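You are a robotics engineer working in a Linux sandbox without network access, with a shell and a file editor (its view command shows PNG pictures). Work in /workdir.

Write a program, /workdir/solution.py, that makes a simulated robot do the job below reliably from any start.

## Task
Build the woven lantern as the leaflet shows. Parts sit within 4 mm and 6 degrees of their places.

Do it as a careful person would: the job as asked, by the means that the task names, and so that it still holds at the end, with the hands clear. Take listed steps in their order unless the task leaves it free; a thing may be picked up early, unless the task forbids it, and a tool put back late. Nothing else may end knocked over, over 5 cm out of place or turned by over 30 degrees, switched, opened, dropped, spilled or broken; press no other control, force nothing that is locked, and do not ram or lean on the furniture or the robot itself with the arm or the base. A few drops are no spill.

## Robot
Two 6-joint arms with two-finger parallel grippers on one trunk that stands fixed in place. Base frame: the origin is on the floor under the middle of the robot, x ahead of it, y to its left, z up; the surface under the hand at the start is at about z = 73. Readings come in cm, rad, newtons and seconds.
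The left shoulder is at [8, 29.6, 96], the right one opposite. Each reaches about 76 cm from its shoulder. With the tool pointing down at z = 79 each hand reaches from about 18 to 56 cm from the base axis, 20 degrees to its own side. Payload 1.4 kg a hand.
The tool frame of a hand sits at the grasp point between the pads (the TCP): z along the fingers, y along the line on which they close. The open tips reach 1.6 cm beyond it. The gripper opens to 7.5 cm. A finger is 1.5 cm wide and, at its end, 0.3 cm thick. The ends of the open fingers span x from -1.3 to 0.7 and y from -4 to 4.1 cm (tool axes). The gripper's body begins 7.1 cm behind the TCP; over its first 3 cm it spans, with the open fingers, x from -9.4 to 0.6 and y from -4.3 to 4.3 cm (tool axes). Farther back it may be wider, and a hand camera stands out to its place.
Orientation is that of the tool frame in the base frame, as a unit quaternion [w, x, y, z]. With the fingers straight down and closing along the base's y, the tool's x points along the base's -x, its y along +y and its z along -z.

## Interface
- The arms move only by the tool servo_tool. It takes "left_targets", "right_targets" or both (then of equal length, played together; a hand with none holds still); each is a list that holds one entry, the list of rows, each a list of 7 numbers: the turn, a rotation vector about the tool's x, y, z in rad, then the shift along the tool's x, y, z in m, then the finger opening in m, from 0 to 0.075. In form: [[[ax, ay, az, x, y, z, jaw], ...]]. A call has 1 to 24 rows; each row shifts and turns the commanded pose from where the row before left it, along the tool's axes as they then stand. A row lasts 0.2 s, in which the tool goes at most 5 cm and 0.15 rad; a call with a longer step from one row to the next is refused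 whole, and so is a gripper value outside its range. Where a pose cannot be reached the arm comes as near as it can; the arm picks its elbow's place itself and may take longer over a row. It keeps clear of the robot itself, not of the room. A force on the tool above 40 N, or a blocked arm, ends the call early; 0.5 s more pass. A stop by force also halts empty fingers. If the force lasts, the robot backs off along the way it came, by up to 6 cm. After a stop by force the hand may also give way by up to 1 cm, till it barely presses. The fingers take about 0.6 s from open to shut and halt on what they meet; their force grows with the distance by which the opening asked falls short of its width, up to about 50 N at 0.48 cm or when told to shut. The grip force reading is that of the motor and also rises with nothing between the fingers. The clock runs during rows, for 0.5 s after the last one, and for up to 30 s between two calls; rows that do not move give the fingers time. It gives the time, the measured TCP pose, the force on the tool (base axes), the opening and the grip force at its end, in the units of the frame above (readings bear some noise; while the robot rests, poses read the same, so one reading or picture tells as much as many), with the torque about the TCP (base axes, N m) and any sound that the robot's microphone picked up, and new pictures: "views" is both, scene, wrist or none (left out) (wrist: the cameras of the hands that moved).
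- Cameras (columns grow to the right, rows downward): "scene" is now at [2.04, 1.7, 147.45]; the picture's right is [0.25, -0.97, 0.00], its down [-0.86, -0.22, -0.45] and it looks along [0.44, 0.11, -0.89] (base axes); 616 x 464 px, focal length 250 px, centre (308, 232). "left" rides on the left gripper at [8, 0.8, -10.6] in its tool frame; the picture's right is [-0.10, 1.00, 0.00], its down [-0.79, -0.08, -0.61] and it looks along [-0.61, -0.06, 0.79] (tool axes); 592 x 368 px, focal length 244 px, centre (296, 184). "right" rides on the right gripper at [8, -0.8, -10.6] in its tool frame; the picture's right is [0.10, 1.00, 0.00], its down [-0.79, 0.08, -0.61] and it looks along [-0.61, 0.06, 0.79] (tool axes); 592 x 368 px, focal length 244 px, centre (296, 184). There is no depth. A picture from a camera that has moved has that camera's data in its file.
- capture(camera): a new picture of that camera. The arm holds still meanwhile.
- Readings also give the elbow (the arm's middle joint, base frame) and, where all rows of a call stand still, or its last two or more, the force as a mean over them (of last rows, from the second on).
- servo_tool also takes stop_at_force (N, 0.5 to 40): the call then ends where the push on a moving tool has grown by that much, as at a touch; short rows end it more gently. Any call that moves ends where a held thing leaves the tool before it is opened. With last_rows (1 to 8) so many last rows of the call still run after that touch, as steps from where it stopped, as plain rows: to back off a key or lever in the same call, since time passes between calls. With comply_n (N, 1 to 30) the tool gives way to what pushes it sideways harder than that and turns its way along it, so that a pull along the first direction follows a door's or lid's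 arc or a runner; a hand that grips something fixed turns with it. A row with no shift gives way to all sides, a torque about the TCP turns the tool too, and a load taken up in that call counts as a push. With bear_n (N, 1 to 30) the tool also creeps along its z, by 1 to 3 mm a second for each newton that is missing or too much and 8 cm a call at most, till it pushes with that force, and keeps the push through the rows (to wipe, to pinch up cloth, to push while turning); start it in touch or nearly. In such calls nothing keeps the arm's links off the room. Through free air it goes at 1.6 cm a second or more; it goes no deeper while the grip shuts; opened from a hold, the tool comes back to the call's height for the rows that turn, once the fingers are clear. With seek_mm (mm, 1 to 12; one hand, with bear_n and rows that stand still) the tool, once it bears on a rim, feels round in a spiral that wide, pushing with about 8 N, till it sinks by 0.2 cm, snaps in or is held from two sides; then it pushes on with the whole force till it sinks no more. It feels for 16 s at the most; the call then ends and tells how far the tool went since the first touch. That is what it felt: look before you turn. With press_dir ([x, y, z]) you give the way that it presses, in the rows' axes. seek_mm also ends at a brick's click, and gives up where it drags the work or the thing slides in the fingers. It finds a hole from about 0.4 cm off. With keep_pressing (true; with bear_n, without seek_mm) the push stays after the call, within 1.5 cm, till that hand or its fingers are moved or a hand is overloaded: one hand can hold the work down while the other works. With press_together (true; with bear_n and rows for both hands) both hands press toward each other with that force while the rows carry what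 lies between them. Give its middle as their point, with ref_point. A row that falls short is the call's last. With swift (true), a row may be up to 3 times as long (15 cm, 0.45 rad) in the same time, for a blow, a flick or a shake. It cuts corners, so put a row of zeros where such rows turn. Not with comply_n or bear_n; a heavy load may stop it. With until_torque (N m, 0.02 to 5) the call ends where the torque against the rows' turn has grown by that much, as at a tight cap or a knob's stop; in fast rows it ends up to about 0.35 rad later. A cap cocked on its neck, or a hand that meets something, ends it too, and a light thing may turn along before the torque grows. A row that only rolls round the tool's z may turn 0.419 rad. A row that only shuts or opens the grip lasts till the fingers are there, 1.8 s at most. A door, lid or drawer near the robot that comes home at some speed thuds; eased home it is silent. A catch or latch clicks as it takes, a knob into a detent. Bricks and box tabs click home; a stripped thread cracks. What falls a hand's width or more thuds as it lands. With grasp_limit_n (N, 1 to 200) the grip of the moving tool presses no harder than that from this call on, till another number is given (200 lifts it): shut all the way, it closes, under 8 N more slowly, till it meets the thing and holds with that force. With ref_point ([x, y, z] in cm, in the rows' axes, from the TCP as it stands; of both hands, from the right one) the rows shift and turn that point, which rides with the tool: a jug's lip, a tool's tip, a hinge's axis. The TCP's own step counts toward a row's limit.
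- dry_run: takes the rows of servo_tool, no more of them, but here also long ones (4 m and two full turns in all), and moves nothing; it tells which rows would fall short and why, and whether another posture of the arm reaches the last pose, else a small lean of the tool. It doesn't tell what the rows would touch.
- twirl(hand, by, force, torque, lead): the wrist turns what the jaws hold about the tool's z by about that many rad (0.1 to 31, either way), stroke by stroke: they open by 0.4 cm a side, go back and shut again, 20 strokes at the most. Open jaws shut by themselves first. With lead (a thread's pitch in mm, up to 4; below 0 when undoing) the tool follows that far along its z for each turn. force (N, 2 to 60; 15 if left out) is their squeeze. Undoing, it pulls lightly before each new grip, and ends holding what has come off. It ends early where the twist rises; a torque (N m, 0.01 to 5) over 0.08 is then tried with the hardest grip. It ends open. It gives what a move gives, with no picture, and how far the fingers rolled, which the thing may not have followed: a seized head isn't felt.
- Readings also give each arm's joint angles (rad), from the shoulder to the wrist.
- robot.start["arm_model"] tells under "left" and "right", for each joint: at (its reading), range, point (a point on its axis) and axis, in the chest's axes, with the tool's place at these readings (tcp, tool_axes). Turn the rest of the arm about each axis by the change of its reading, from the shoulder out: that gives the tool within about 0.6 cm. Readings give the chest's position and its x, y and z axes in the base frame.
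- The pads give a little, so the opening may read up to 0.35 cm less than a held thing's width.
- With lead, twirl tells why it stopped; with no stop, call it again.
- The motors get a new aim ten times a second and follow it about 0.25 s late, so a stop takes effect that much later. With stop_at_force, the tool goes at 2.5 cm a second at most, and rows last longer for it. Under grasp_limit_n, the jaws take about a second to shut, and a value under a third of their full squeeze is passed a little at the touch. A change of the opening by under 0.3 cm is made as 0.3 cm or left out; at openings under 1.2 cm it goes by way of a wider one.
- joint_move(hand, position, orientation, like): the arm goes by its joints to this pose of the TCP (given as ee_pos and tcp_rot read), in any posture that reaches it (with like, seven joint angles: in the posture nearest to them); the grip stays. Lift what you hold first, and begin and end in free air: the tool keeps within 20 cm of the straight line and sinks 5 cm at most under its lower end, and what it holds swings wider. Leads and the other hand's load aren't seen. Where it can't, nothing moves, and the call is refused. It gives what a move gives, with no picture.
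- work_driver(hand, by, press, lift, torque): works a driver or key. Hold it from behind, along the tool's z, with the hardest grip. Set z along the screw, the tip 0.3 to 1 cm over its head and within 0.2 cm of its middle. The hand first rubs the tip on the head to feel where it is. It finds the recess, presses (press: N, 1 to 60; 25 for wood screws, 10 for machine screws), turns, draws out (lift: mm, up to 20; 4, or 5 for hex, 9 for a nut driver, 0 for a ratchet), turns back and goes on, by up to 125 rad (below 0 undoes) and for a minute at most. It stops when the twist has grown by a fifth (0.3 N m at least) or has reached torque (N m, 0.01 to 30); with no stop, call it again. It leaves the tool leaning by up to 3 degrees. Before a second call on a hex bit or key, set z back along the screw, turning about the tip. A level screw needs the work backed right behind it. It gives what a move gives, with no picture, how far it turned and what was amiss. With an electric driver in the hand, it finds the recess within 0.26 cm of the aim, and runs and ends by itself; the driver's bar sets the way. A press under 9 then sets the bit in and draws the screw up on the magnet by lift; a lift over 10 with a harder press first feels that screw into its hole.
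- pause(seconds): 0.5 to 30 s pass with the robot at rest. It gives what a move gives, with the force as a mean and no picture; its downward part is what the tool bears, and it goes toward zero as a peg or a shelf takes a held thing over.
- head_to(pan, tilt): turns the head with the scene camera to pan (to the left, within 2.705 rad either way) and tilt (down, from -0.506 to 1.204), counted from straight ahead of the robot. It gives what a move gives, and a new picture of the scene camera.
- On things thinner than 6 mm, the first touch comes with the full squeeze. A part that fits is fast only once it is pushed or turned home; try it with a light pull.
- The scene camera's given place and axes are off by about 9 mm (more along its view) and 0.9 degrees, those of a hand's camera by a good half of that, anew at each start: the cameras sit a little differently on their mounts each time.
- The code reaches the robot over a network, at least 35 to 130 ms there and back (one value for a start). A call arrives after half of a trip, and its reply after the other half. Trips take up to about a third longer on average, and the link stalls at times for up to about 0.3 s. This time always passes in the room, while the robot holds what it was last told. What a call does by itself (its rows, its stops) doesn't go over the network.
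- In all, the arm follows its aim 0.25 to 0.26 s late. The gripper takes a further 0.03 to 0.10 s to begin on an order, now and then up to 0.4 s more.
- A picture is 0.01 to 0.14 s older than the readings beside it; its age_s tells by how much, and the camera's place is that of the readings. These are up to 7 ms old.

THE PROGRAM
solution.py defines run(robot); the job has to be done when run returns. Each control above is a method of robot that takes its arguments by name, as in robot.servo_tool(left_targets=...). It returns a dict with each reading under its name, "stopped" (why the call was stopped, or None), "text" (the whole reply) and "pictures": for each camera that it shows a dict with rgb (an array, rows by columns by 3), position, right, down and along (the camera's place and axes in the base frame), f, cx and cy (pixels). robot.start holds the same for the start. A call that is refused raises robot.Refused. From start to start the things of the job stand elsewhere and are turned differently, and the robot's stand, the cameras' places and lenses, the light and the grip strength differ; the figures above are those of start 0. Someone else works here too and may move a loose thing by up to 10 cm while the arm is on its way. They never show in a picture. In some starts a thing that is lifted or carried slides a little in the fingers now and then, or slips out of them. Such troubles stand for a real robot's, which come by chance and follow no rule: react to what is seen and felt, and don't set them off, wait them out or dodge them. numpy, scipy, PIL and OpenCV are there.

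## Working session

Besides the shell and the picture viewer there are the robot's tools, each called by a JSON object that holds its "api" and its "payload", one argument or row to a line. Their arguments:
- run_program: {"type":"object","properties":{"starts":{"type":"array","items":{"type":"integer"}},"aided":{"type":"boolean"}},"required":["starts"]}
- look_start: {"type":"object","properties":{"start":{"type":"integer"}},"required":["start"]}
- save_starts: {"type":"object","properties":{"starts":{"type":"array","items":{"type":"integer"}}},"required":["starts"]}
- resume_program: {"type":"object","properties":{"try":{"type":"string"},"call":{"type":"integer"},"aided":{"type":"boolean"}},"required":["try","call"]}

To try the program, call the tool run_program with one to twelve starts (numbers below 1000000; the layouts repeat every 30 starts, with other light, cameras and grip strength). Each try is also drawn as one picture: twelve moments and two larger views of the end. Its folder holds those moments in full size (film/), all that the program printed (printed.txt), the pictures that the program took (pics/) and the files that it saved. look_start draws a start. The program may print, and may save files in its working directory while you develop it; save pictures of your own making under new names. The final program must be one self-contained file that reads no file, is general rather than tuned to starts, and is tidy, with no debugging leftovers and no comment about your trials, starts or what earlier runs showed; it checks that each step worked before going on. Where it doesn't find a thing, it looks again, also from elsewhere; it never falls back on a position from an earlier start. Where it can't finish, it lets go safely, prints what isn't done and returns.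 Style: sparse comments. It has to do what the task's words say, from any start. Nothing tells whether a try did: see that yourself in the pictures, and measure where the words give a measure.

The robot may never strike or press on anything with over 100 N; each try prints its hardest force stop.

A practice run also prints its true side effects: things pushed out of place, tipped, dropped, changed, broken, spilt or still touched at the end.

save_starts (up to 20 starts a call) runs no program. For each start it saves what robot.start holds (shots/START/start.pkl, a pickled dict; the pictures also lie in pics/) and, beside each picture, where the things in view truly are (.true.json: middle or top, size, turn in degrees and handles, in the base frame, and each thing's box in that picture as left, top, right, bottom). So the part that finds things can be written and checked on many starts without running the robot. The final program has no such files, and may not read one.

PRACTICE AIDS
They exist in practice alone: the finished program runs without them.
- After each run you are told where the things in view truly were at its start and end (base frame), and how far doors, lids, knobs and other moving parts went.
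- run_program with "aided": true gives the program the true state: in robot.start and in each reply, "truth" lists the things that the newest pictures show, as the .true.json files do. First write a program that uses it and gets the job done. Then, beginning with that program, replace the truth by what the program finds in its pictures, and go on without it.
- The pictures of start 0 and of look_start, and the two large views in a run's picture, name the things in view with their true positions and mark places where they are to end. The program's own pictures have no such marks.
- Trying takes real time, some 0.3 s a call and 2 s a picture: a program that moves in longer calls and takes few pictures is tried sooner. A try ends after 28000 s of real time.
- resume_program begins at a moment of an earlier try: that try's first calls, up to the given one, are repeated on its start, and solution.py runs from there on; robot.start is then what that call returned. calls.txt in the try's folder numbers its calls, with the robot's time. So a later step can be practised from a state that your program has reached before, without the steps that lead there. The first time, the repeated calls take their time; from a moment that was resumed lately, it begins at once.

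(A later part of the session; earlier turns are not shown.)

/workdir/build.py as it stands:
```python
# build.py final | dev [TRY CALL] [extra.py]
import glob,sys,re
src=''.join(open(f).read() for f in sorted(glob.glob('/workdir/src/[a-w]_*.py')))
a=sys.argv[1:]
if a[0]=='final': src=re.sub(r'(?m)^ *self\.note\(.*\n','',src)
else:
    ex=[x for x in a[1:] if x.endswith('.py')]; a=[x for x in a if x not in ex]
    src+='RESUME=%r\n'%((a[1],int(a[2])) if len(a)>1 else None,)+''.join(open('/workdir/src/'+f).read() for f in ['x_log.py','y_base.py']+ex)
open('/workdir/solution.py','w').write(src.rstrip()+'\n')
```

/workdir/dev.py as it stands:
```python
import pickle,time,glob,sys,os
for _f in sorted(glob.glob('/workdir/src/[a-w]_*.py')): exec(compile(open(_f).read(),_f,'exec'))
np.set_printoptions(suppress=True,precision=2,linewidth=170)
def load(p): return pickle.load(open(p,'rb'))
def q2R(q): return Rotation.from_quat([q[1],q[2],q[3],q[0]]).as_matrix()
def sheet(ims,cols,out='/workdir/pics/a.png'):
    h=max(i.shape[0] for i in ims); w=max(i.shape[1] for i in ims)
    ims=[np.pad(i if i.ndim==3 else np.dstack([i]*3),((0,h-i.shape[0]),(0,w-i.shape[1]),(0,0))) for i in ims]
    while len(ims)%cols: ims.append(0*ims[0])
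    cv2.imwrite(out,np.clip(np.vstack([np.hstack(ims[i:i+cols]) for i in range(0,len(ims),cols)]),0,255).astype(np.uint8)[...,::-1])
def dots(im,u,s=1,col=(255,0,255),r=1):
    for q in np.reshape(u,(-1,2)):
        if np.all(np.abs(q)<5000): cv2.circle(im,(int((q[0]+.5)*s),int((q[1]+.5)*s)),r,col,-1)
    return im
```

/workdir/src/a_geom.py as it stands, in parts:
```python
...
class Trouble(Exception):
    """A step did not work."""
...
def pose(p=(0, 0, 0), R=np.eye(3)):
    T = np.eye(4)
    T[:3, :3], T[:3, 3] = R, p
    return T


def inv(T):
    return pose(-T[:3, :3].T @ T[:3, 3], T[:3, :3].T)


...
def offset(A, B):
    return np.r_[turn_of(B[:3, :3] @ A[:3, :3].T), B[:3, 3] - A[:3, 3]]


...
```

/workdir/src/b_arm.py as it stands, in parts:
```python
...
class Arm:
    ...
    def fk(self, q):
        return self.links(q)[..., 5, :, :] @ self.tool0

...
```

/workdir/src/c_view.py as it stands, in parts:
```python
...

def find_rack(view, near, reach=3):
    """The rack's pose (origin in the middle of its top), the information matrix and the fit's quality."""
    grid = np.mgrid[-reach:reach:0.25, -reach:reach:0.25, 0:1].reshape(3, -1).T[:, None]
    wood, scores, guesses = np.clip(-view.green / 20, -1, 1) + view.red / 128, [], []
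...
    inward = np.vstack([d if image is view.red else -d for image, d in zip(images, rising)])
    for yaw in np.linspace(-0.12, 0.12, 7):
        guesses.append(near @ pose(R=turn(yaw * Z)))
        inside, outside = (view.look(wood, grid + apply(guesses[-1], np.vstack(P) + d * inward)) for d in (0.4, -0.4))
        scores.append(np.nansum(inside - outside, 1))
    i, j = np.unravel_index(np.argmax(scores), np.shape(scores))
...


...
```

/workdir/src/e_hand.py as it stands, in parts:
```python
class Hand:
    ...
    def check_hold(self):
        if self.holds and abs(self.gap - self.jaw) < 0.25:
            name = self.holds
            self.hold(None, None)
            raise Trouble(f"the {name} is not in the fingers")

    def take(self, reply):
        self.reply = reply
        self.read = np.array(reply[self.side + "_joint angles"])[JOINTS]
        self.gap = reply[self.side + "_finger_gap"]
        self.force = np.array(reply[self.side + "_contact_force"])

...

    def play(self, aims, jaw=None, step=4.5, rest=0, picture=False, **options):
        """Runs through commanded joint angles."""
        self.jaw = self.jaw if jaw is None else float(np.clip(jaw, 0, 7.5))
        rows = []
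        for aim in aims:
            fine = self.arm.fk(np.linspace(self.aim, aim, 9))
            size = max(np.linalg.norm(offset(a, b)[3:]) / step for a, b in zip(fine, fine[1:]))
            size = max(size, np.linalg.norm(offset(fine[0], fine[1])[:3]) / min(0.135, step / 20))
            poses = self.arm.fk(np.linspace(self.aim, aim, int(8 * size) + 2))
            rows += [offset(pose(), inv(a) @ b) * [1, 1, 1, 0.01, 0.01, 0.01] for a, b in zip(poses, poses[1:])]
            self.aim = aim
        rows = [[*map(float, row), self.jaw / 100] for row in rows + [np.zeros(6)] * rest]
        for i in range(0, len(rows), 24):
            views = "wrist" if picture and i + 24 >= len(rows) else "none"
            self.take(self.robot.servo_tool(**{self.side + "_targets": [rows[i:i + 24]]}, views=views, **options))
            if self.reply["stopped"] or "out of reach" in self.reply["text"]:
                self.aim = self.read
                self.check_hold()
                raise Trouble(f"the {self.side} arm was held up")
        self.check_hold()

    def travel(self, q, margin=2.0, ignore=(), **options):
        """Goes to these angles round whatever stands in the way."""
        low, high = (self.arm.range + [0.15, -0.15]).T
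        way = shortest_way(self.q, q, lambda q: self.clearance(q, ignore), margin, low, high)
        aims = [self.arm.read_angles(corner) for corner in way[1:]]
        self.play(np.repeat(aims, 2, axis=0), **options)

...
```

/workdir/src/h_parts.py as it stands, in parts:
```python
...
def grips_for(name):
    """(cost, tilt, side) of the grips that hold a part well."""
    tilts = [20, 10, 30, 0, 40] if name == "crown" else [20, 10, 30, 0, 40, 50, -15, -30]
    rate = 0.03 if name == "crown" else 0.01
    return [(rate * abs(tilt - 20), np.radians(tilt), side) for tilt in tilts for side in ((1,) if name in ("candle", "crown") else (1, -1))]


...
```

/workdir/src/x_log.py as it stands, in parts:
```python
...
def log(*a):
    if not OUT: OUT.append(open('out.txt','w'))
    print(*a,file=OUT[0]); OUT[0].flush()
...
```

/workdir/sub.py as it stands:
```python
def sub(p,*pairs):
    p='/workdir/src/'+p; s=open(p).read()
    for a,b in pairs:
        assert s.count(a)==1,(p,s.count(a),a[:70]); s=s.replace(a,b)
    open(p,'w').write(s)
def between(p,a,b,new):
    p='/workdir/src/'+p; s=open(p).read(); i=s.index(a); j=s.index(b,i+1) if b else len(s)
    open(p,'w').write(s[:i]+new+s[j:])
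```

```bash
cd /workdir && cut -c1-330 runs/019_start4/out.txt | head -32; echo; cut -c1-330 runs/019_start8/out.txt | head -8
```

```text
0 STEP get_bearings
4 sight left 0 [ 0.06 -0.    0.72 -0.08  1.8   0.21] 1.0
5 sight left 0 [-0.02  0.    0.78  0.17 -0.04  0.01] 0.9151785714285714
6 sight left 0 [-0.    0.01  0.79 -0.02 -0.   -0.33] 0.9464285714285714
7 sight left 0 [-0.   -0.    0.78 -0.1  -0.13 -0.07] 1.0
8 sight left 1 [-0.02 -0.   -0.01 -0.5   1.24  0.4 ] 0.7647058823529411
9 sight left 1 [-0.   -0.   -0.    0.04  0.11  0.31] 0.725
9 zero [-0.26 -0.27 -0.4  -2.54 -2.6  -0.5 ] [-0.33  0.82  0.15] 0.8349571980029925
9 bearings [44.28 13.59 75.  ] [ 48.08 -13.05  76.45] [0.28 0.79 0.  ] ['crown', 'narrow openwork band', 'wide openwork band', 'candle', 'red band', 'striped band', 'black band']
9 STEP add_candle
12 sight right 0 [-0.01 -0.02  0.06  0.66 -0.08  0.33] 0.8416666666666667
13 sight right 0 [-0.01  0.01  0.   -0.11  0.12 -0.25] 0.7841726618705036
13 TROUBLE add_candle row 4 steps farther than a row can; nothing moved
  # 15 servo_tool None ['right hand out of reach, approached as far as the arm can: row 11 (row 11: joint 4 at its end (1 is at the shoulder); short by 0.6 cm and 0.035 rad)']
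15 TROUBLE add_candle the right arm was held up
21 survey {'crown': array([28.4,  6. ]), 'narrow openwork band': array([66.8, 48.8]), 'wide openwork band': array([49.2, 32.4]), 'candle': array([ 64.8, -13.2]), 'red band': array([28. , 24.4]), 'black band': array([37.2, 51.6]), 'striped band': array([ 35.6, -33.6])}
22 foot [ 0.    0.01  0.    0.02  0.04 -0.18] 0.9732142857142857
24 sight right 0 [ 0.    0.    0.   -0.01  0.17 -0.06] 0.8583333333333333
25 sight right 0 [-0.    0.01  0.   -0.02  0.04 -0.13] 0.7246376811594203
25 TROUBLE add_candle row 4 steps farther than a row can; nothing moved
  # 27 servo_tool None ['right hand out of reach, approached as far as the arm can: row 11 (row 11: joint 4 at its end (1 is at the shoulder); short by 0.5 cm and 0.017 rad)']
27 TROUBLE add_candle the right arm was held up
33 survey {'crown': array([28.4,  6. ]), 'narrow openwork band': array([66.8, 48.8]), 'wide openwork band': array([49.2, 32.4]), 'candle': array([ 64.8, -13.2]), 'black band': array([37.2, 51.6]), 'red band': array([28.4, 24.4]), 'striped band': array([ 35.6, -33.6])}
34 foot [ 0.    0.   -0.   -0.01 -0.06 -0.18] 0.9821428571428571
36 sight right 0 [ 0.01 -0.    0.    0.11 -0.07  0.03] 0.875
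37 sight right 0 [-0.    0.01  0.   -0.16  0.07 -0.2 ] 0.7943262411347518
37 TROUBLE add_candle row 4 steps farther than a row can; nothing moved
  # 39 servo_tool None ['right hand out of reach, approached as far as the arm can: row 11 (row 11: joint 4 at its end (1 is at the shoulder); short by 0.5 cm and 0.035 rad)']
39 TROUBLE add_candle the right arm was held up

0 STEP get_bearings
4 sight left 0 [-0.02 -0.03  0.41  0.85  1.12  0.18] 1.0
5 sight left 0 [-0.11 -0.01  0.74  0.56 -0.2   0.24] 0.9107142857142857
6 sight left 0 [-0.    0.02  0.79 -0.07 -0.14  0.03] 1.0
7 sight left 0 [-0.02  0.05  0.75 -0.05  0.14  0.11] 0.9464285714285714
8 sight left 1 [-0.02  0.01  0.11  0.75  2.31  0.62] 0.72
9 sight left 1 [-0.02 -0.   -0.03 -0.24 -0.16  0.32] 0.7
9 zero [-0.73  0.11  0.21  1.69 -0.61  3.04] [ 0.92 -0.52  0.03] 0.9456083621654242
```

```bash
cd /workdir && cut -c1-230 runs/019_start8/out.txt | sed -n 9,22p; python3 - <<'E'
from sub import *
between('e_hand.py','        rows = []\n','    def travel','''        rows, last = [], self.aim
        for aim in aims:
            fine = self.arm.fk(np.linspace(last, aim, 9))
            sizes = np.linalg.norm([offset(a, b).reshape(2, 3) for a, b in zip(fine, fine[1:])], axis=2)
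            poses = self.arm.fk(np.linspace(last, aim, int(8 * np.max(sizes / [min(0.135, step / 20), step])) + 2))
            rows += [offset(pose(), inv(a) @ b) * [1, 1, 1, 0.01, 0.01, 0.01] for a, b in zip(poses, poses[1:])]
            last = aim
        rows = [[*map(float, row), self.jaw / 100] for row in rows + [np.zeros(6)] * rest]
        for i in range(0, len(rows), 24):
            views = "wrist" if picture and i + 24 >= len(rows) else "none"
            self.take(self.robot.servo_tool(**{self.side + "_targets": [rows[i:i + 24]]}, views=views))
            self.aim = self.read
            self.check_hold()
            if self.reply["stopped"] or "out of reach" in self.reply["text"]:
                raise Trouble(f"the {self.side} arm was held up")
        self.aim = last

''')
sub('e_hand.py',("step=4.5, rest=0, picture=False, **options):","step=4.5, rest=0, picture=False):"))
E
```

```text
9 bearings [35.25 21.5  75.  ] [43.19 -3.94 76.45] [0.05 1.1  0.  ] ['crown', 'wide openwork band', 'narrow openwork band', 'striped band', 'black band', 'red band', 'candle']
9 STEP add_candle
10 locate left candle [-0.63 -0.43 -0.15] 0.8265684843063354
12 sight right 0 [ 0.09 -0.03 -0.07  0.55  3.66  1.31] 0.6666666666666666
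13 sight right 0 [-0.01  0.01  0.   -0.68 -1.69  0.1 ] 0.2916666666666667
13 TROUBLE add_candle row 5 steps farther than a row can; nothing moved
  # 15 servo_tool None ['right hand out of reach, approached as far as the arm can: row 11 (row 11: joint 4 at its end (1 is at the shoulder); short by 1.0 cm and 0.052 rad)']
15 TROUBLE add_candle the right arm was held up
  # 19 servo_tool None ['right hand out of reach, approached as far as the arm can: row 5 (row 5: joint 4 at its end (1 is at the shoulder); short by 2.2 cm and 0.087 rad)']
19 TROUBLE add_candle the right arm was held up
  # 21 servo_tool None ['right hand out of reach, approached as far as the arm can: row 4 (row 4: joint 4 at its end (1 is at the shoulder); short by 1.2 cm and 0.017 rad)']
21 TROUBLE add_candle the right arm was held up
  # 23 servo_tool None ['right hand out of reach, approached as far as the arm can: row 3 (row 3: joint 4 at its end (1 is at the shoulder); short by 1.2 cm and 0.017 rad)']
23 TROUBLE add_candle the right arm was held up
```

```bash
cd /workdir && python3 - <<'E'
from sub import *
sub('h_parts.py',("[20, 10, 30, 0, 40, 50, -15, -30]","[20, 10, 30, 0, 40, 50, -12, -25, -38]"))
sub('c_view.py',("def find_rack(view, near, reach=3):","def find_rack(view, near, reach=5):"))
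E
python3 - <<'E'
from dev import *
L=load('runs/019_start8/log.pkl')
sheet([L[i]['pictures'][c]['rgb'] for i,c in((10,'left'),(12,'right'),(13,'right'),(8,'left'))],2)
E
python3 build.py dev
```

```text
(no output)
```

View /workdir/pics/a.png

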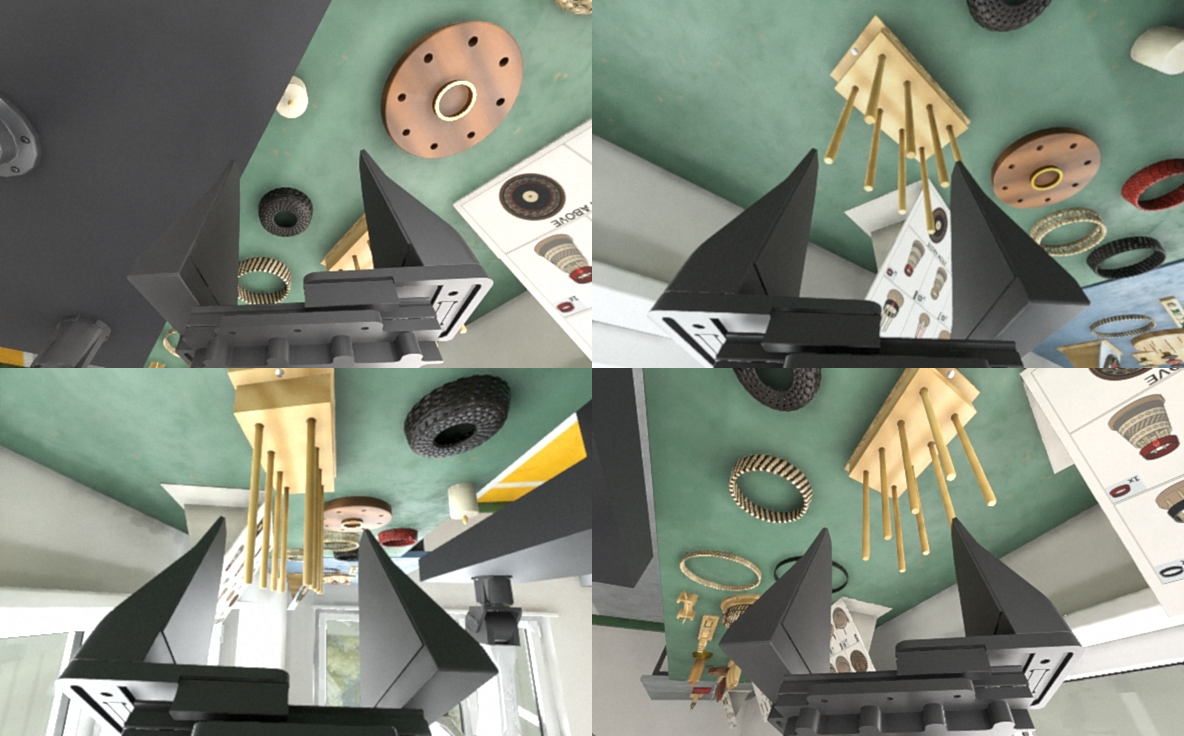

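```bash
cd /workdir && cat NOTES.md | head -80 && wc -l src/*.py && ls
```

```text
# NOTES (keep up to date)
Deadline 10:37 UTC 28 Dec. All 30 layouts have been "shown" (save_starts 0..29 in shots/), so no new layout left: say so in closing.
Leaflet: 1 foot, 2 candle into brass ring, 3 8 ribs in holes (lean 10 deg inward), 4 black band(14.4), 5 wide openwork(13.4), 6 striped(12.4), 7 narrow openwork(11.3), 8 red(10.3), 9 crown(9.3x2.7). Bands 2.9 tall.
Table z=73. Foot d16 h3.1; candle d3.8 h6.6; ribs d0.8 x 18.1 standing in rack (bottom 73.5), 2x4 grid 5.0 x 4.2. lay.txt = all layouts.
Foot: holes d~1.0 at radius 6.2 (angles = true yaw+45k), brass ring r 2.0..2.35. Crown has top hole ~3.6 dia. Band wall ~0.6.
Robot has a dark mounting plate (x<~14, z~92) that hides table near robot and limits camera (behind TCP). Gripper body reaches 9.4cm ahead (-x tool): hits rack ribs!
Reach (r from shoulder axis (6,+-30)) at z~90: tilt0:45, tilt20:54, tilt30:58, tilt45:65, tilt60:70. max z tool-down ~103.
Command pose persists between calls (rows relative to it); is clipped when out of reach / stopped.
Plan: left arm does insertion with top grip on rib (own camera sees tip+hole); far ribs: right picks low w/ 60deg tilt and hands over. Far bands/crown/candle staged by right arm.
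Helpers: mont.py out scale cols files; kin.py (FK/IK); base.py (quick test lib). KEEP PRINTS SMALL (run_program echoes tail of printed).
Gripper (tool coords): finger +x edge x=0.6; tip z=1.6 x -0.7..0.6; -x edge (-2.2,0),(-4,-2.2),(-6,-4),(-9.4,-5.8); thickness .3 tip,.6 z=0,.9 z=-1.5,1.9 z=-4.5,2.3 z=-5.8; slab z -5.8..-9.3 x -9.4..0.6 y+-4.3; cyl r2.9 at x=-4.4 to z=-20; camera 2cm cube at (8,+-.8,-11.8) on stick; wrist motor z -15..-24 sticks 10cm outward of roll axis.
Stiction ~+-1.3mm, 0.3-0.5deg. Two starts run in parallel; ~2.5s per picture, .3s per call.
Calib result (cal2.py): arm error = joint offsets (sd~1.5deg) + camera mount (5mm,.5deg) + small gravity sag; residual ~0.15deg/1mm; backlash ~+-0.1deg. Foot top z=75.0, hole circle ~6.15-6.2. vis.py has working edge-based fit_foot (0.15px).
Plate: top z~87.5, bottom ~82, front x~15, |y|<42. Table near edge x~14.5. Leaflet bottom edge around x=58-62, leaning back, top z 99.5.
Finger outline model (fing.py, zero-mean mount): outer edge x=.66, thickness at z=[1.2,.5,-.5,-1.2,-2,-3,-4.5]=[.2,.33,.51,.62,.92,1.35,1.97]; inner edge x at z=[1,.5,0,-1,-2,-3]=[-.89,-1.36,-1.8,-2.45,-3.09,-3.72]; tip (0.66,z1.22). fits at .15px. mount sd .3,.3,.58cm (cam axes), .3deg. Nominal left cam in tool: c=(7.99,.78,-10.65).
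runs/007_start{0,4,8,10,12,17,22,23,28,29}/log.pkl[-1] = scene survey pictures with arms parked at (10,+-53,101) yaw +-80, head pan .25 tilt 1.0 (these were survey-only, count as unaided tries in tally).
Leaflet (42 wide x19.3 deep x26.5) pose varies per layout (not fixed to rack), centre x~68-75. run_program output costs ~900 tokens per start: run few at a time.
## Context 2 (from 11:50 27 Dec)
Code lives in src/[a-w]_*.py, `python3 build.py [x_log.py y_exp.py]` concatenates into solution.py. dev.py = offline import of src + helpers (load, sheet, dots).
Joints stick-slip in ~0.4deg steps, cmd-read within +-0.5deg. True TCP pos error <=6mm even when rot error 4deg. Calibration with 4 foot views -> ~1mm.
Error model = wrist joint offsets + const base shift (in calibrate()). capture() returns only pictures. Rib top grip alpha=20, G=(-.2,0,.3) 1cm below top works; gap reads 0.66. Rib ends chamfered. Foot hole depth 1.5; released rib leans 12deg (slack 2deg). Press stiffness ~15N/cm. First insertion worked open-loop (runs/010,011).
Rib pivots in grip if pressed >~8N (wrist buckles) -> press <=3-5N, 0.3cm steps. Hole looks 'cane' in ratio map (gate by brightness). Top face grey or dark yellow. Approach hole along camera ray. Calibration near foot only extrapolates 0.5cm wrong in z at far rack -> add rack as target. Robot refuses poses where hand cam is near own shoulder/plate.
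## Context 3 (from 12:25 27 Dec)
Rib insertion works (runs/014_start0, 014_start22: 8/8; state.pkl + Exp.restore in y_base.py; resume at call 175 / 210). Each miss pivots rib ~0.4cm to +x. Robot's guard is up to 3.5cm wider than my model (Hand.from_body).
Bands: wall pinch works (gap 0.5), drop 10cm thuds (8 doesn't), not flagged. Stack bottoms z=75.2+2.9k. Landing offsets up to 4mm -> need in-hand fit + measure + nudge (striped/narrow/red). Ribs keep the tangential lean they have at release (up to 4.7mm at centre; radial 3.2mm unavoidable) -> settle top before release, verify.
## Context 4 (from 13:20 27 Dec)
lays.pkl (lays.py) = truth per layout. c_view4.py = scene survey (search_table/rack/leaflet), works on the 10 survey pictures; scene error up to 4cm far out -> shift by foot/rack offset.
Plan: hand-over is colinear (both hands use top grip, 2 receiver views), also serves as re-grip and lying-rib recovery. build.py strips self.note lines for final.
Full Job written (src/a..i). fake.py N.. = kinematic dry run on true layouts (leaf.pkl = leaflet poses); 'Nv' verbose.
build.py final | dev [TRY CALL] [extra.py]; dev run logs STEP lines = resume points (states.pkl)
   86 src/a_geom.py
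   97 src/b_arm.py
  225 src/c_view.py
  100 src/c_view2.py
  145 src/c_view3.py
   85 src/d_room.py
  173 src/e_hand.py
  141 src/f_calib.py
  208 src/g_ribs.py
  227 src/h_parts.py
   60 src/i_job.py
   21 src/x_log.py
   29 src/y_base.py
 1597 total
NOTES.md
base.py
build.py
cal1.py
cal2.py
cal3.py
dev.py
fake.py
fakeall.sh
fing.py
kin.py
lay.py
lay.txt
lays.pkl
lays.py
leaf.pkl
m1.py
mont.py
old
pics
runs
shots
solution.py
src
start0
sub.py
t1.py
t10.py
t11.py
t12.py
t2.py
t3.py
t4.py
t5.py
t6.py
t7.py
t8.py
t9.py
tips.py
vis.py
```

```bash
cd /workdir && cat src/a_geom.py src/b_arm.py src/c_view.py
```

```text
"""Builds the woven lantern. Lengths are in cm, poses are 4x4 matrices in the base frame."""
import itertools

import cv2
import numpy as np
from scipy import ndimage
from scipy.optimize import least_squares
from scipy.sparse.csgraph import dijkstra
from scipy.spatial.transform import Rotation

TABLE = 73.0
FOOT_R, FOOT_TOP, RING_TOP = 8.0, 75.0, 76.1
HOLE_CIRCLE, HOLE_R, HOLE_DEPTH = 6.15, 0.49, 1.5
LEAN = np.radians(10)
RIB_R, RIB_LEN = 0.4, 18.1
RACK_TOP, RACK_DEPTH = 76.45, 2.95
RACK_BLOCK, RACK_PLATE = np.array([4.34, 8.23, 0]), np.array([4.64, 9.52, 0])
RACK_HOLES = np.array([(x, y, 0) for x in (-2.5, 2.5) for y in (-6.3, -2.1, 2.1, 6.3)])
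LEAFLET_UP = np.array([0.45, 0, 0.893])
X, Y, Z = np.eye(3)


class Trouble(Exception):
    """A step did not work."""


def unit(v):
    return v / np.linalg.norm(v, axis=-1, keepdims=True)


def turn(v):
    return Rotation.from_rotvec(v).as_matrix()


def turn_of(R):
    return Rotation.from_matrix(R).as_rotvec()


def pose(p=(0, 0, 0), R=np.eye(3)):
    T = np.eye(4)
    T[:3, :3], T[:3, 3] = R, p
    return T


def inv(T):
    return pose(-T[:3, :3].T @ T[:3, 3], T[:3, :3].T)


def apply(T, P):
    return np.asarray(P) @ np.swapaxes(T[..., :3, :3], -1, -2) + (T[..., None, :3, 3] if T.ndim > 2 else T[:3, 3])


def nudged(T, v):
    """T turned about its own origin by v[:3] and shifted by v[3:], both along the outer axes."""
    return pose(T[:3, 3] + v[3:], turn(v[:3]) @ T[:3, :3])


def shifted(T, d):
    return pose(T[:3, 3] + d, T[:3, :3])


def offset(A, B):
    return np.r_[turn_of(B[:3, :3] @ A[:3, :3].T), B[:3, 3] - A[:3, 3]]


def level(angle):
    return np.stack([np.cos(angle), np.sin(angle), 0 * np.asarray(angle)], -1)


def around(n):
    return level(np.arange(n) * 2 * np.pi / n)


def heading(v):
    return np.arctan2(v[..., 1], v[..., 0])


def attitude(yaw, tilt):
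    """Fingers down, then swung by tilt toward the direction yaw."""
    return turn(yaw * Z) @ turn(-tilt * Y) @ np.diag([-1.0, 1, -1])


def line(a, b, step):
    return np.linspace(a, b, int(np.linalg.norm(np.subtract(b, a)) / step) + 2)


JOINTS = [0, 1, 3, 4, 5, 6]
LEVER = np.array([45, 45, 35, 25, 25, 12.0])
FINGER_Z = np.array([-5.8, -4.5, -3, -2, -1.2, -0.5, 0.5, 1.2, 1.6])
FINGER_THICK = np.array([2.3, 1.97, 1.35, 0.92, 0.62, 0.51, 0.33, 0.2, 0.2])
FINGER_BACK = np.array([-9.4, -6.9, -4.9, -3.8, -3.1, -2.6, -1.6, -0.9, -0.7])
FINGER_FRONT = 0.66


def hand_balls(gap):
    """Balls (x, y, z, radius) in the tool frame that fill the gripper."""
    balls = []
    for z in (1.35, 0.8, 0.2, -0.5, -1.3, -2.2, -3.2, -4.2, -5.2):
        thick = np.interp(z, FINGER_Z, FINGER_THICK)
        r = max(thick / 2, 0.17)
        for x in line(FINGER_FRONT - r, np.interp(z, FINGER_Z, FINGER_BACK) + r, max(0.7, 2 * r)):
            balls += [(x, s * (gap / 2 + r), z, r) for s in (-1, 1)]
    wide = max(4.3, gap / 2 + 2.3) - 1
    balls += [(x, y, z, 1) for x in line(-8.4, -0.4, 2.1) for y in line(-wide, wide, 2.3) for z in (-6.8, -8.6)]
    balls += [(-4.4, 0, z, 3.1) for z in (-12, -15, -18)]
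    balls += [(x, 0, z, 1.2) for x, z in ((0, -13), (2.5, -13), (5, -12.6))]
    return np.array(balls + [(8, 0, -11.8, 2.3)])


class Arm:
    """Kinematics of one arm. Its angles q are true ones: the readings plus the calibrated errors."""

    def __init__(self, start, side):
        model, chest = start["arm_model"][side], np.array(start["chest position"])
        self.at, self.range = np.array(model["at"])[JOINTS], np.array(model["range"])[JOINTS]
        self.point, self.axis = np.array(model["point"])[JOINTS] + chest, unit(np.array(model["axis"])[JOINTS])
        self.tool0 = pose(model["tcp"] + chest, turn(turn_of(np.array(model["tool_axes"]).T)))
        self.cross = np.cross(np.eye(3), self.axis[:, None])
        self.zero, self.sag, self.shift = np.zeros(6), np.zeros(6), np.zeros(3)

    def links(self, q):
        a = (np.asarray(q) - self.at)[..., None, None]
        L = np.zeros(a.shape[:-2] + (4, 4))
        R = np.eye(3) + np.sin(a) * self.cross + (1 - np.cos(a)) * (self.cross @ self.cross)
        L[..., :3, :3], L[..., :3, 3], L[..., 3, 3] = R, self.point - np.einsum("...ij,...j", R, self.point), 1
        L[..., 0, :3, 3] += self.shift
        for i in range(1, 6):
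            L[..., i, :, :] = L[..., i - 1, :, :] @ L[..., i, :, :]
        return L

    def fk(self, q):
        return self.links(q)[..., 5, :, :] @ self.tool0

    def skeleton(self, q):
        L = self.links(q)
        R = L[..., :3, :3]
        points = np.einsum("...ij,...j", R, self.point) + L[..., :3, 3]
        return L[..., 5, :, :] @ self.tool0, points, np.einsum("...ij,...j", R, self.axis)

    def weight(self, q):
        """Gravity's torque on each joint in N m."""
        T, P, A = self.skeleton(q)
        masses = (P[2], 1.2, 2), (P[3], 1.0, 3), (P[4], 0.5, 4), (apply(T, [-4.4, 0, -11]), 0.9, 6)
        return sum(0.098 * m * np.sum(np.cross(Z, c - P) * A, 1) * (np.arange(6) < n) for c, m, n in masses)

    def true_angles(self, read):
        return read + self.zero + self.sag * self.weight(read)

    def read_angles(self, q):
        return q - self.zero - self.sag * self.weight(q - self.zero)

    def bearing(self, p):
        return heading(np.asarray(p)[:2] - self.point[0, :2])

    def ik(self, goal, q=None, spare=0.06):
        """Angles that give the pose and keep `spare` from the joints' ends, or None."""
        if q is None:
            q = np.array([self.axis[0, 2] * self.bearing(goal[:3, 3]), 0.4, 1.5, 0.9, np.pi / 2, 0])
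        low, high = (self.range + self.zero[:, None] + [spare, -spare]).T
        low[2] += 3 * spare
        for _ in range(40):
            T, P, A = self.skeleton(q)
            e = offset(T, goal) * [20, 20, 20, 1, 1, 1]
            if np.abs(e).max() < 0.005:
                return q
            J = np.r_[20 * A.T, np.cross(A, T[:3, 3] - P).T]
            dq = np.linalg.solve(J.T @ J + 0.3 * np.eye(6), J.T @ e)
            q, before = np.clip(q + dq * min(1, 0.5 / np.abs(dq).max()), low, high), q
            if np.abs(q - before).max() < 1e-5:
                break
        return None

    def balls(self, q, tool_balls):
        """Centres and radii of balls that fill the forearm, the wrist and what rides on the tool."""
        T, P, A = self.skeleton(q)
        elbow, wrist, bend = P[..., 2, :], P[..., 3, :], P[..., 4, :]
        out = A[..., 4, :]
        limb = [(elbow + u * (wrist - elbow), 4.8 - 1.3 * u) for u in np.linspace(0, 1, 6)]
        limb += [(bend, 3.6), (bend + 3 * out, 3.6), ((bend + wrist) / 2, 3.6), (bend - 4 * out, 3.2)]
        centres = np.stack([c for c, _ in limb], -2)
        return np.concatenate([centres, apply(T, tool_balls[:, :3])], -2), np.r_[[r for _, r in limb], tool_balls[:, 3]]


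def table_colour(picture):
    rgb = picture["rgb"].astype(float)
    greenness = rgb[..., 1] - rgb[..., ::2].max(2)
    return rgb[greenness >= 0.6 * np.percentile(greenness, 97)].mean(0) + 1


class View:
    """A picture together with the pose of the camera that took it. What lies behind the hidden balls is unknown."""

    def __init__(self, picture, T=None, table=None, hidden=()):
        self.rgb = picture["rgb"].astype(np.float32)
        self.f, self.centre = picture["f"], np.array([picture["cx"], picture["cy"]]) - 0.5
        axes = np.stack([picture["right"], picture["down"], picture["along"]], 1)
        self.T = pose(picture["position"], turn(turn_of(axes))) if T is None else T
        table = table_colour(picture) if table is None else table
        mask = np.zeros(self.rgb.shape[:2], np.uint8)
        for ball in hidden:
            depth = (ball[:3] - self.eye) @ self.T[:3, 2]
            if depth > 2 * ball[3]:
                cv2.circle(mask, self.pixel(ball[:3]).round().astype(int).tolist(), int(self.f * ball[3] / depth) + 4, 1, -1)
        self.rgb[mask > 0] = np.nan
        self.red = self.rgb[..., 0]
        self.green = self.rgb[..., 1] - self.red
        self.cane = self.rgb[..., 1] - 1.08 * table[1] / table[2] * self.rgb[..., 2]
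        self.tint = np.log((self.rgb + 5) / (table + 5))
        warm, dark = (self.tint[..., 0] - self.tint[..., 1] - 0.04) / 0.1, (-self.tint[..., 1] - 0.4) / 0.25
        self.thing = np.clip(np.maximum(warm, dark), 0, 1)

    @property
    def eye(self):
        return self.T[:3, 3]

    def pixel(self, P):
        p = (P - self.eye) @ self.T[:3, :3]
        return self.centre + self.f * p[..., :2] / np.maximum(p[..., 2:], 1e-3)

    def ray(self, u):
        u = (np.asarray(u) - self.centre) / self.f
        return unit(np.concatenate([u, np.ones(u.shape[:-1] + (1,))], -1) @ self.T[:3, :3].T)

    def on_level(self, u, z):
        ray = self.ray(u)
        return self.eye + ray * (z - self.eye[2]) / ray[..., 2:]

    def look(self, image, P):
        return sample(image, self.pixel(P))


def sample(image, u):
    return ndimage.map_coordinates(image, [u[..., 1], u[..., 0]], order=1, cval=np.nan)


def find_edges(image, u, normal, reach):
    """How far along each normal the image rises most steeply, and by how much."""
    steps = np.arange(-reach - 1, reach + 1.01, 0.25)
    profile = sample(image, u[:, None] + steps[:, None] * normal[:, None])
    rise = np.nan_to_num(profile[:, 6:] - profile[:, :-6])
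    best, near = rise.argmax(1), np.arange(-6, 7)
    height = rise.max(1)
    window = np.take_along_axis(rise, np.clip(best[:, None] + near, 0, rise.shape[1] - 1), 1)
    weight = np.maximum(window - height[:, None] / 2, 0)
    return steps[best + 3] + 0.25 * (weight @ near) / (weight.sum(1) + 1e-9), height


def fit_outline(views, T, outline, reaches, spread, pivot=np.zeros(3)):
    """Moves a model from pose T until its outline lies on the pictures' edges.

    outline(view, eye, reach) yields (image, least rise, points, tangents, directions of the rise) in the
    model's frame; spread is how far it may turn about its pivot and shift. Returns the pose, its information
    matrix and the share of outline points that found their edge.
    """
    T = T @ pose(pivot)
    first, prior = T, np.diag(1 / np.square(spread))

    def edges(view, reach):
        for image, least, P, along, rising in outline(view, apply(inv(T), view.eye) + pivot, reach):
            P = P - pivot
            u = view.pixel(apply(T, P))
            normal = unit(view.pixel(apply(T, P + 0.01 * along)) - u + 1e-12)[:, ::-1] * [1, -1]
            normal *= np.sign(np.sum(normal * (view.pixel(apply(T, P + 0.01 * rising)) - u), 1))[:, None]
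            shift, rise = find_edges(image, u, normal, reach)
            yield np.c_[P, u + shift[:, None] * normal, normal, rise > least][np.isfinite(sample(image, u))]

    def misses(view, found):
        P, edge, normal, _ = np.split(found[found[:, 7] > 0], [3, 5, 7], 1)
        world = apply(T, P)
        u, depth = view.pixel(world), (world - view.eye) @ view.T[:3, 2]
        slope = np.c_[view.f * normal, -np.sum(normal * (u - view.centre), 1)] / depth[:, None] @ view.T[:3, :3].T
        return np.c_[np.cross(world - T[:3, 3], slope), slope, np.sum((edge - u) * normal, 1)]

    for reach in reaches:
        found = [np.vstack([np.zeros((0, 8)), *edges(view, reach)]) for view in views]
        for _ in range(4):
            rows = np.vstack(list(map(misses, views, found)))
            J, miss = rows[:, :6], rows[:, 6]
            weight = 4 / (1 + (miss / (0.25 * reach)) ** 2)
            information = J.T @ (J * weight[:, None])
            T = nudged(T, np.linalg.solve(information + prior, J.T @ (weight * miss) - prior @ offset(first, T)))
    return T @ pose(-pivot), information, np.sum(np.abs(miss) < max(1, reach / 2)) / max(sum(map(len, found)), 20)


def rim(centre, radius, n):
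    """Points, tangents and outward directions of a level circle."""
    out = around(n)
    return centre + radius * out, np.cross(Z, out), out


def fit_fingers(view, gap):
    """The tool's pose, and its information matrix, from the outline of the open fingers.

    The view's pose is that of the camera in the tool frame, as it is read.
    """
    image, curves = np.log(view.rgb.max(2) + 10), []
    for s in (-1, 1):
        z = np.linspace(1, -4.2, 24)
        curves.append((np.c_[FINGER_FRONT + 0 * z, s * (gap / 2 + np.interp(z, FINGER_Z, FINGER_THICK)), z], s * Y))
        z = np.linspace(1, -2.8, 16)
        x = np.interp(z, [-3, -2, -1, 0, 0.5, 1], [-3.72, -3.09, -2.45, -1.8, -1.36, -0.89])
        curves.append((np.c_[x, s * gap / 2 + 0 * z, z], -s * Y))
        curves.append((np.array([[FINGER_FRONT, s * (gap / 2 + y), 1.22] for y in (0.1, 0.15, 0.2)]), X + Z))
    P = np.vstack([c for c, _ in curves])
    along = np.vstack([np.gradient(c, axis=0) for c, _ in curves])
    out = np.vstack([unit(d) + 0 * c for c, d in curves])
    grid = np.mgrid[-1.2:1.21:0.15, -1.2:1.21:0.15, -1.8:1.81:0.3].reshape(3, -1).T @ view.T[:3, :3].T
    soft, moved = cv2.GaussianBlur(image, (0, 0), 1.5), P + grid[:, None]
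    contrast = view.look(soft, moved + 0.17 * out) - view.look(soft, moved - 0.17 * out)
    guess = grid[np.nansum(np.clip(contrast, -0.6, 0.6), 1).argmax()]
    outline = lambda *_: [(image, 0.2, P, along, out)]
    return fit_outline([view], pose(guess), outline, (6, 4, 3, 2, 2), [0.007] * 3 + [0.6] * 3)


def foot_rim(view, eye, reach):
    P, along, out = rim(np.zeros(3), FOOT_R, 96)
    P[out @ eye > FOOT_R, 2] = TABLE - FOOT_TOP
    yield view.green, 15, P, along, out


def foot_outline(view, eye, reach):
    yield from foot_rim(view, eye, reach)
    for hole in HOLE_CIRCLE * around(8):
        yield (view.red, 25, *rim(hole, HOLE_R, 16))


def find_foot(view, near, reach=5):
    """The foot's pose (origin on its top, x toward a hole), the information matrix and the fit's quality."""
    grid = np.mgrid[-reach:reach:0.25, -reach:reach:0.25].reshape(2, -1).T
    spots = np.c_[grid + near[:2, 3], np.full(len(grid), FOOT_TOP)][:, None]
    brown = np.clip(-view.green / 20, -1, 1)
    contrast = view.look(brown, spots + 7.4 * around(48)) - view.look(brown, spots + 8.6 * around(48))
    T = pose(spots[np.nansum(contrast, 1).argmax(), 0])
    T = fit_outline([view], T, foot_rim, (9, 6), [0.03] * 3 + [2] * 3)[0]
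    yaws = np.radians(np.arange(0, 45, 1.0))
    holes = HOLE_CIRCLE * level(yaws[:, None] + np.arange(8) * np.pi / 4)
    darkness = np.nanmean(view.look(cv2.GaussianBlur(view.red, (0, 0), 2), apply(T, holes)), 1)
    T = T @ pose(R=turn(yaws[np.nan_to_num(darkness, nan=255).argmin()] * Z))
    return fit_outline([view], T, foot_outline, (4, 3, 2, 2), [0.1] * 3 + [2] * 3)


def rack_outline(view, eye, reach):
    for out in around(4):
        u = np.linspace(-0.92, 0.92, 24)[:, None]
        along, outward = np.cross(Z, out) + 0 * u, out + 0 * u
        top, plate = (out + u * along) * RACK_BLOCK, (out + u * along) * RACK_PLATE
        facing = out @ (eye - out * RACK_PLATE)
        if facing > 2:
            yield view.red, 20, top, along, -outward
            yield view.green, 15, plate + (TABLE - RACK_TOP) * Z, along, outward
        elif -facing > eye[2] * (out @ (out * (RACK_PLATE - RACK_BLOCK))) / 2.5:
            yield view.green, 15, top, along, outward
        elif facing < 0:
            yield view.green, 15, plate + (TABLE + 0.6 - RACK_TOP) * Z, along, outward


def find_rack(view, near, reach=5):
    """The rack's pose (origin in the middle of its top), the information matrix and the fit's quality."""
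    grid = np.mgrid[-reach:reach:0.25, -reach:reach:0.25, 0:1].reshape(3, -1).T[:, None]
    wood, scores, guesses = np.clip(-view.green / 20, -1, 1) + view.red / 128, [], []
    images, _, P, _, rising = zip(*rack_outline(view, apply(inv(near), view.eye), 0))
    inward = np.vstack([d if image is view.red else -d for image, d in zip(images, rising)])
    for yaw in np.linspace(-0.12, 0.12, 7):
        guesses.append(near @ pose(R=turn(yaw * Z)))
        inside, outside = (view.look(wood, grid + apply(guesses[-1], np.vstack(P) + d * inward)) for d in (0.4, -0.4))
        scores.append(np.nansum(inside - outside, 1))
    i, j = np.unravel_index(np.argmax(scores), np.shape(scores))
    T = fit_outline([view], shifted(guesses[i], grid[j, 0]), rack_outline, (7, 5), [0.03] * 3 + [2] * 3)[0]
    return fit_outline([view], T, rack_outline, (4, 3, 2, 2), [0.1] * 3 + [2] * 3)


def turned_like(T, other):
    """The foot's pose T, with its holes numbered as in the other pose."""
    eighths = np.round(offset(T, other)[2] / (np.pi / 4))
    return T @ pose(R=turn(eighths * np.pi / 4 * Z))


def whitener(information, jitter):
    covariance = np.linalg.inv(information + 1e-6 * np.eye(6)) + np.diag(np.square(jitter))
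    return np.linalg.cholesky(np.linalg.inv(covariance)).T


def calibrate(arm, mount, fingers, sightings, marks, doubt):
    """Fits the joints' errors and the camera's mount to sightings of marks that stand on the table.

    Returns the mount, the marks' poses and the misfit.
    """
    spread = np.r_[[0.012] * 3, [0.05] * 3, [0.002] * 4, [0.007] * 3, [0.5] * 3, [1.5] * 3, doubt * len(marks)]
    seen_tool, finger_weights = fingers[0], whitener(fingers[1], [0.002] * 3 + [0.02] * 3)
    usual = np.mean([s[1] for s in sightings], 0)

    def unpack(x):
        arm.zero, arm.sag, arm.shift = x[:6], np.r_[0, x[6:10], 0], x[16:19]
        return nudged(mount, x[10:16]), [nudged(T, np.r_[0, 0, d, 0]) for T, d in zip(marks, x[19:].reshape(-1, 3))]

    def misses(x):
        camera, poses = unpack(x)
        out = [x / spread, finger_weights @ offset(seen_tool, mount @ inv(camera))]
        out.append((offset(arm.fk(usual), arm.fk(arm.true_angles(usual)))[3:] + arm.shift) / 0.3)
        for mark, read, believed, seen, information in sightings:
            expected = believed @ inv(arm.fk(arm.true_angles(read)) @ camera) @ poses[mark]
            out.append(whitener(information, [0.003] * 3 + [0.1] * 3) @ offset(turned_like(seen, expected), expected))
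        return np.concatenate(out)

    fit = least_squares(misses, np.zeros(len(spread)), x_scale=spread, loss="soft_l1", f_scale=2, max_nfev=12)
    return (*unpack(fit.x), np.sqrt(np.mean(fit.fun[len(spread) + 9:] ** 2)))
```

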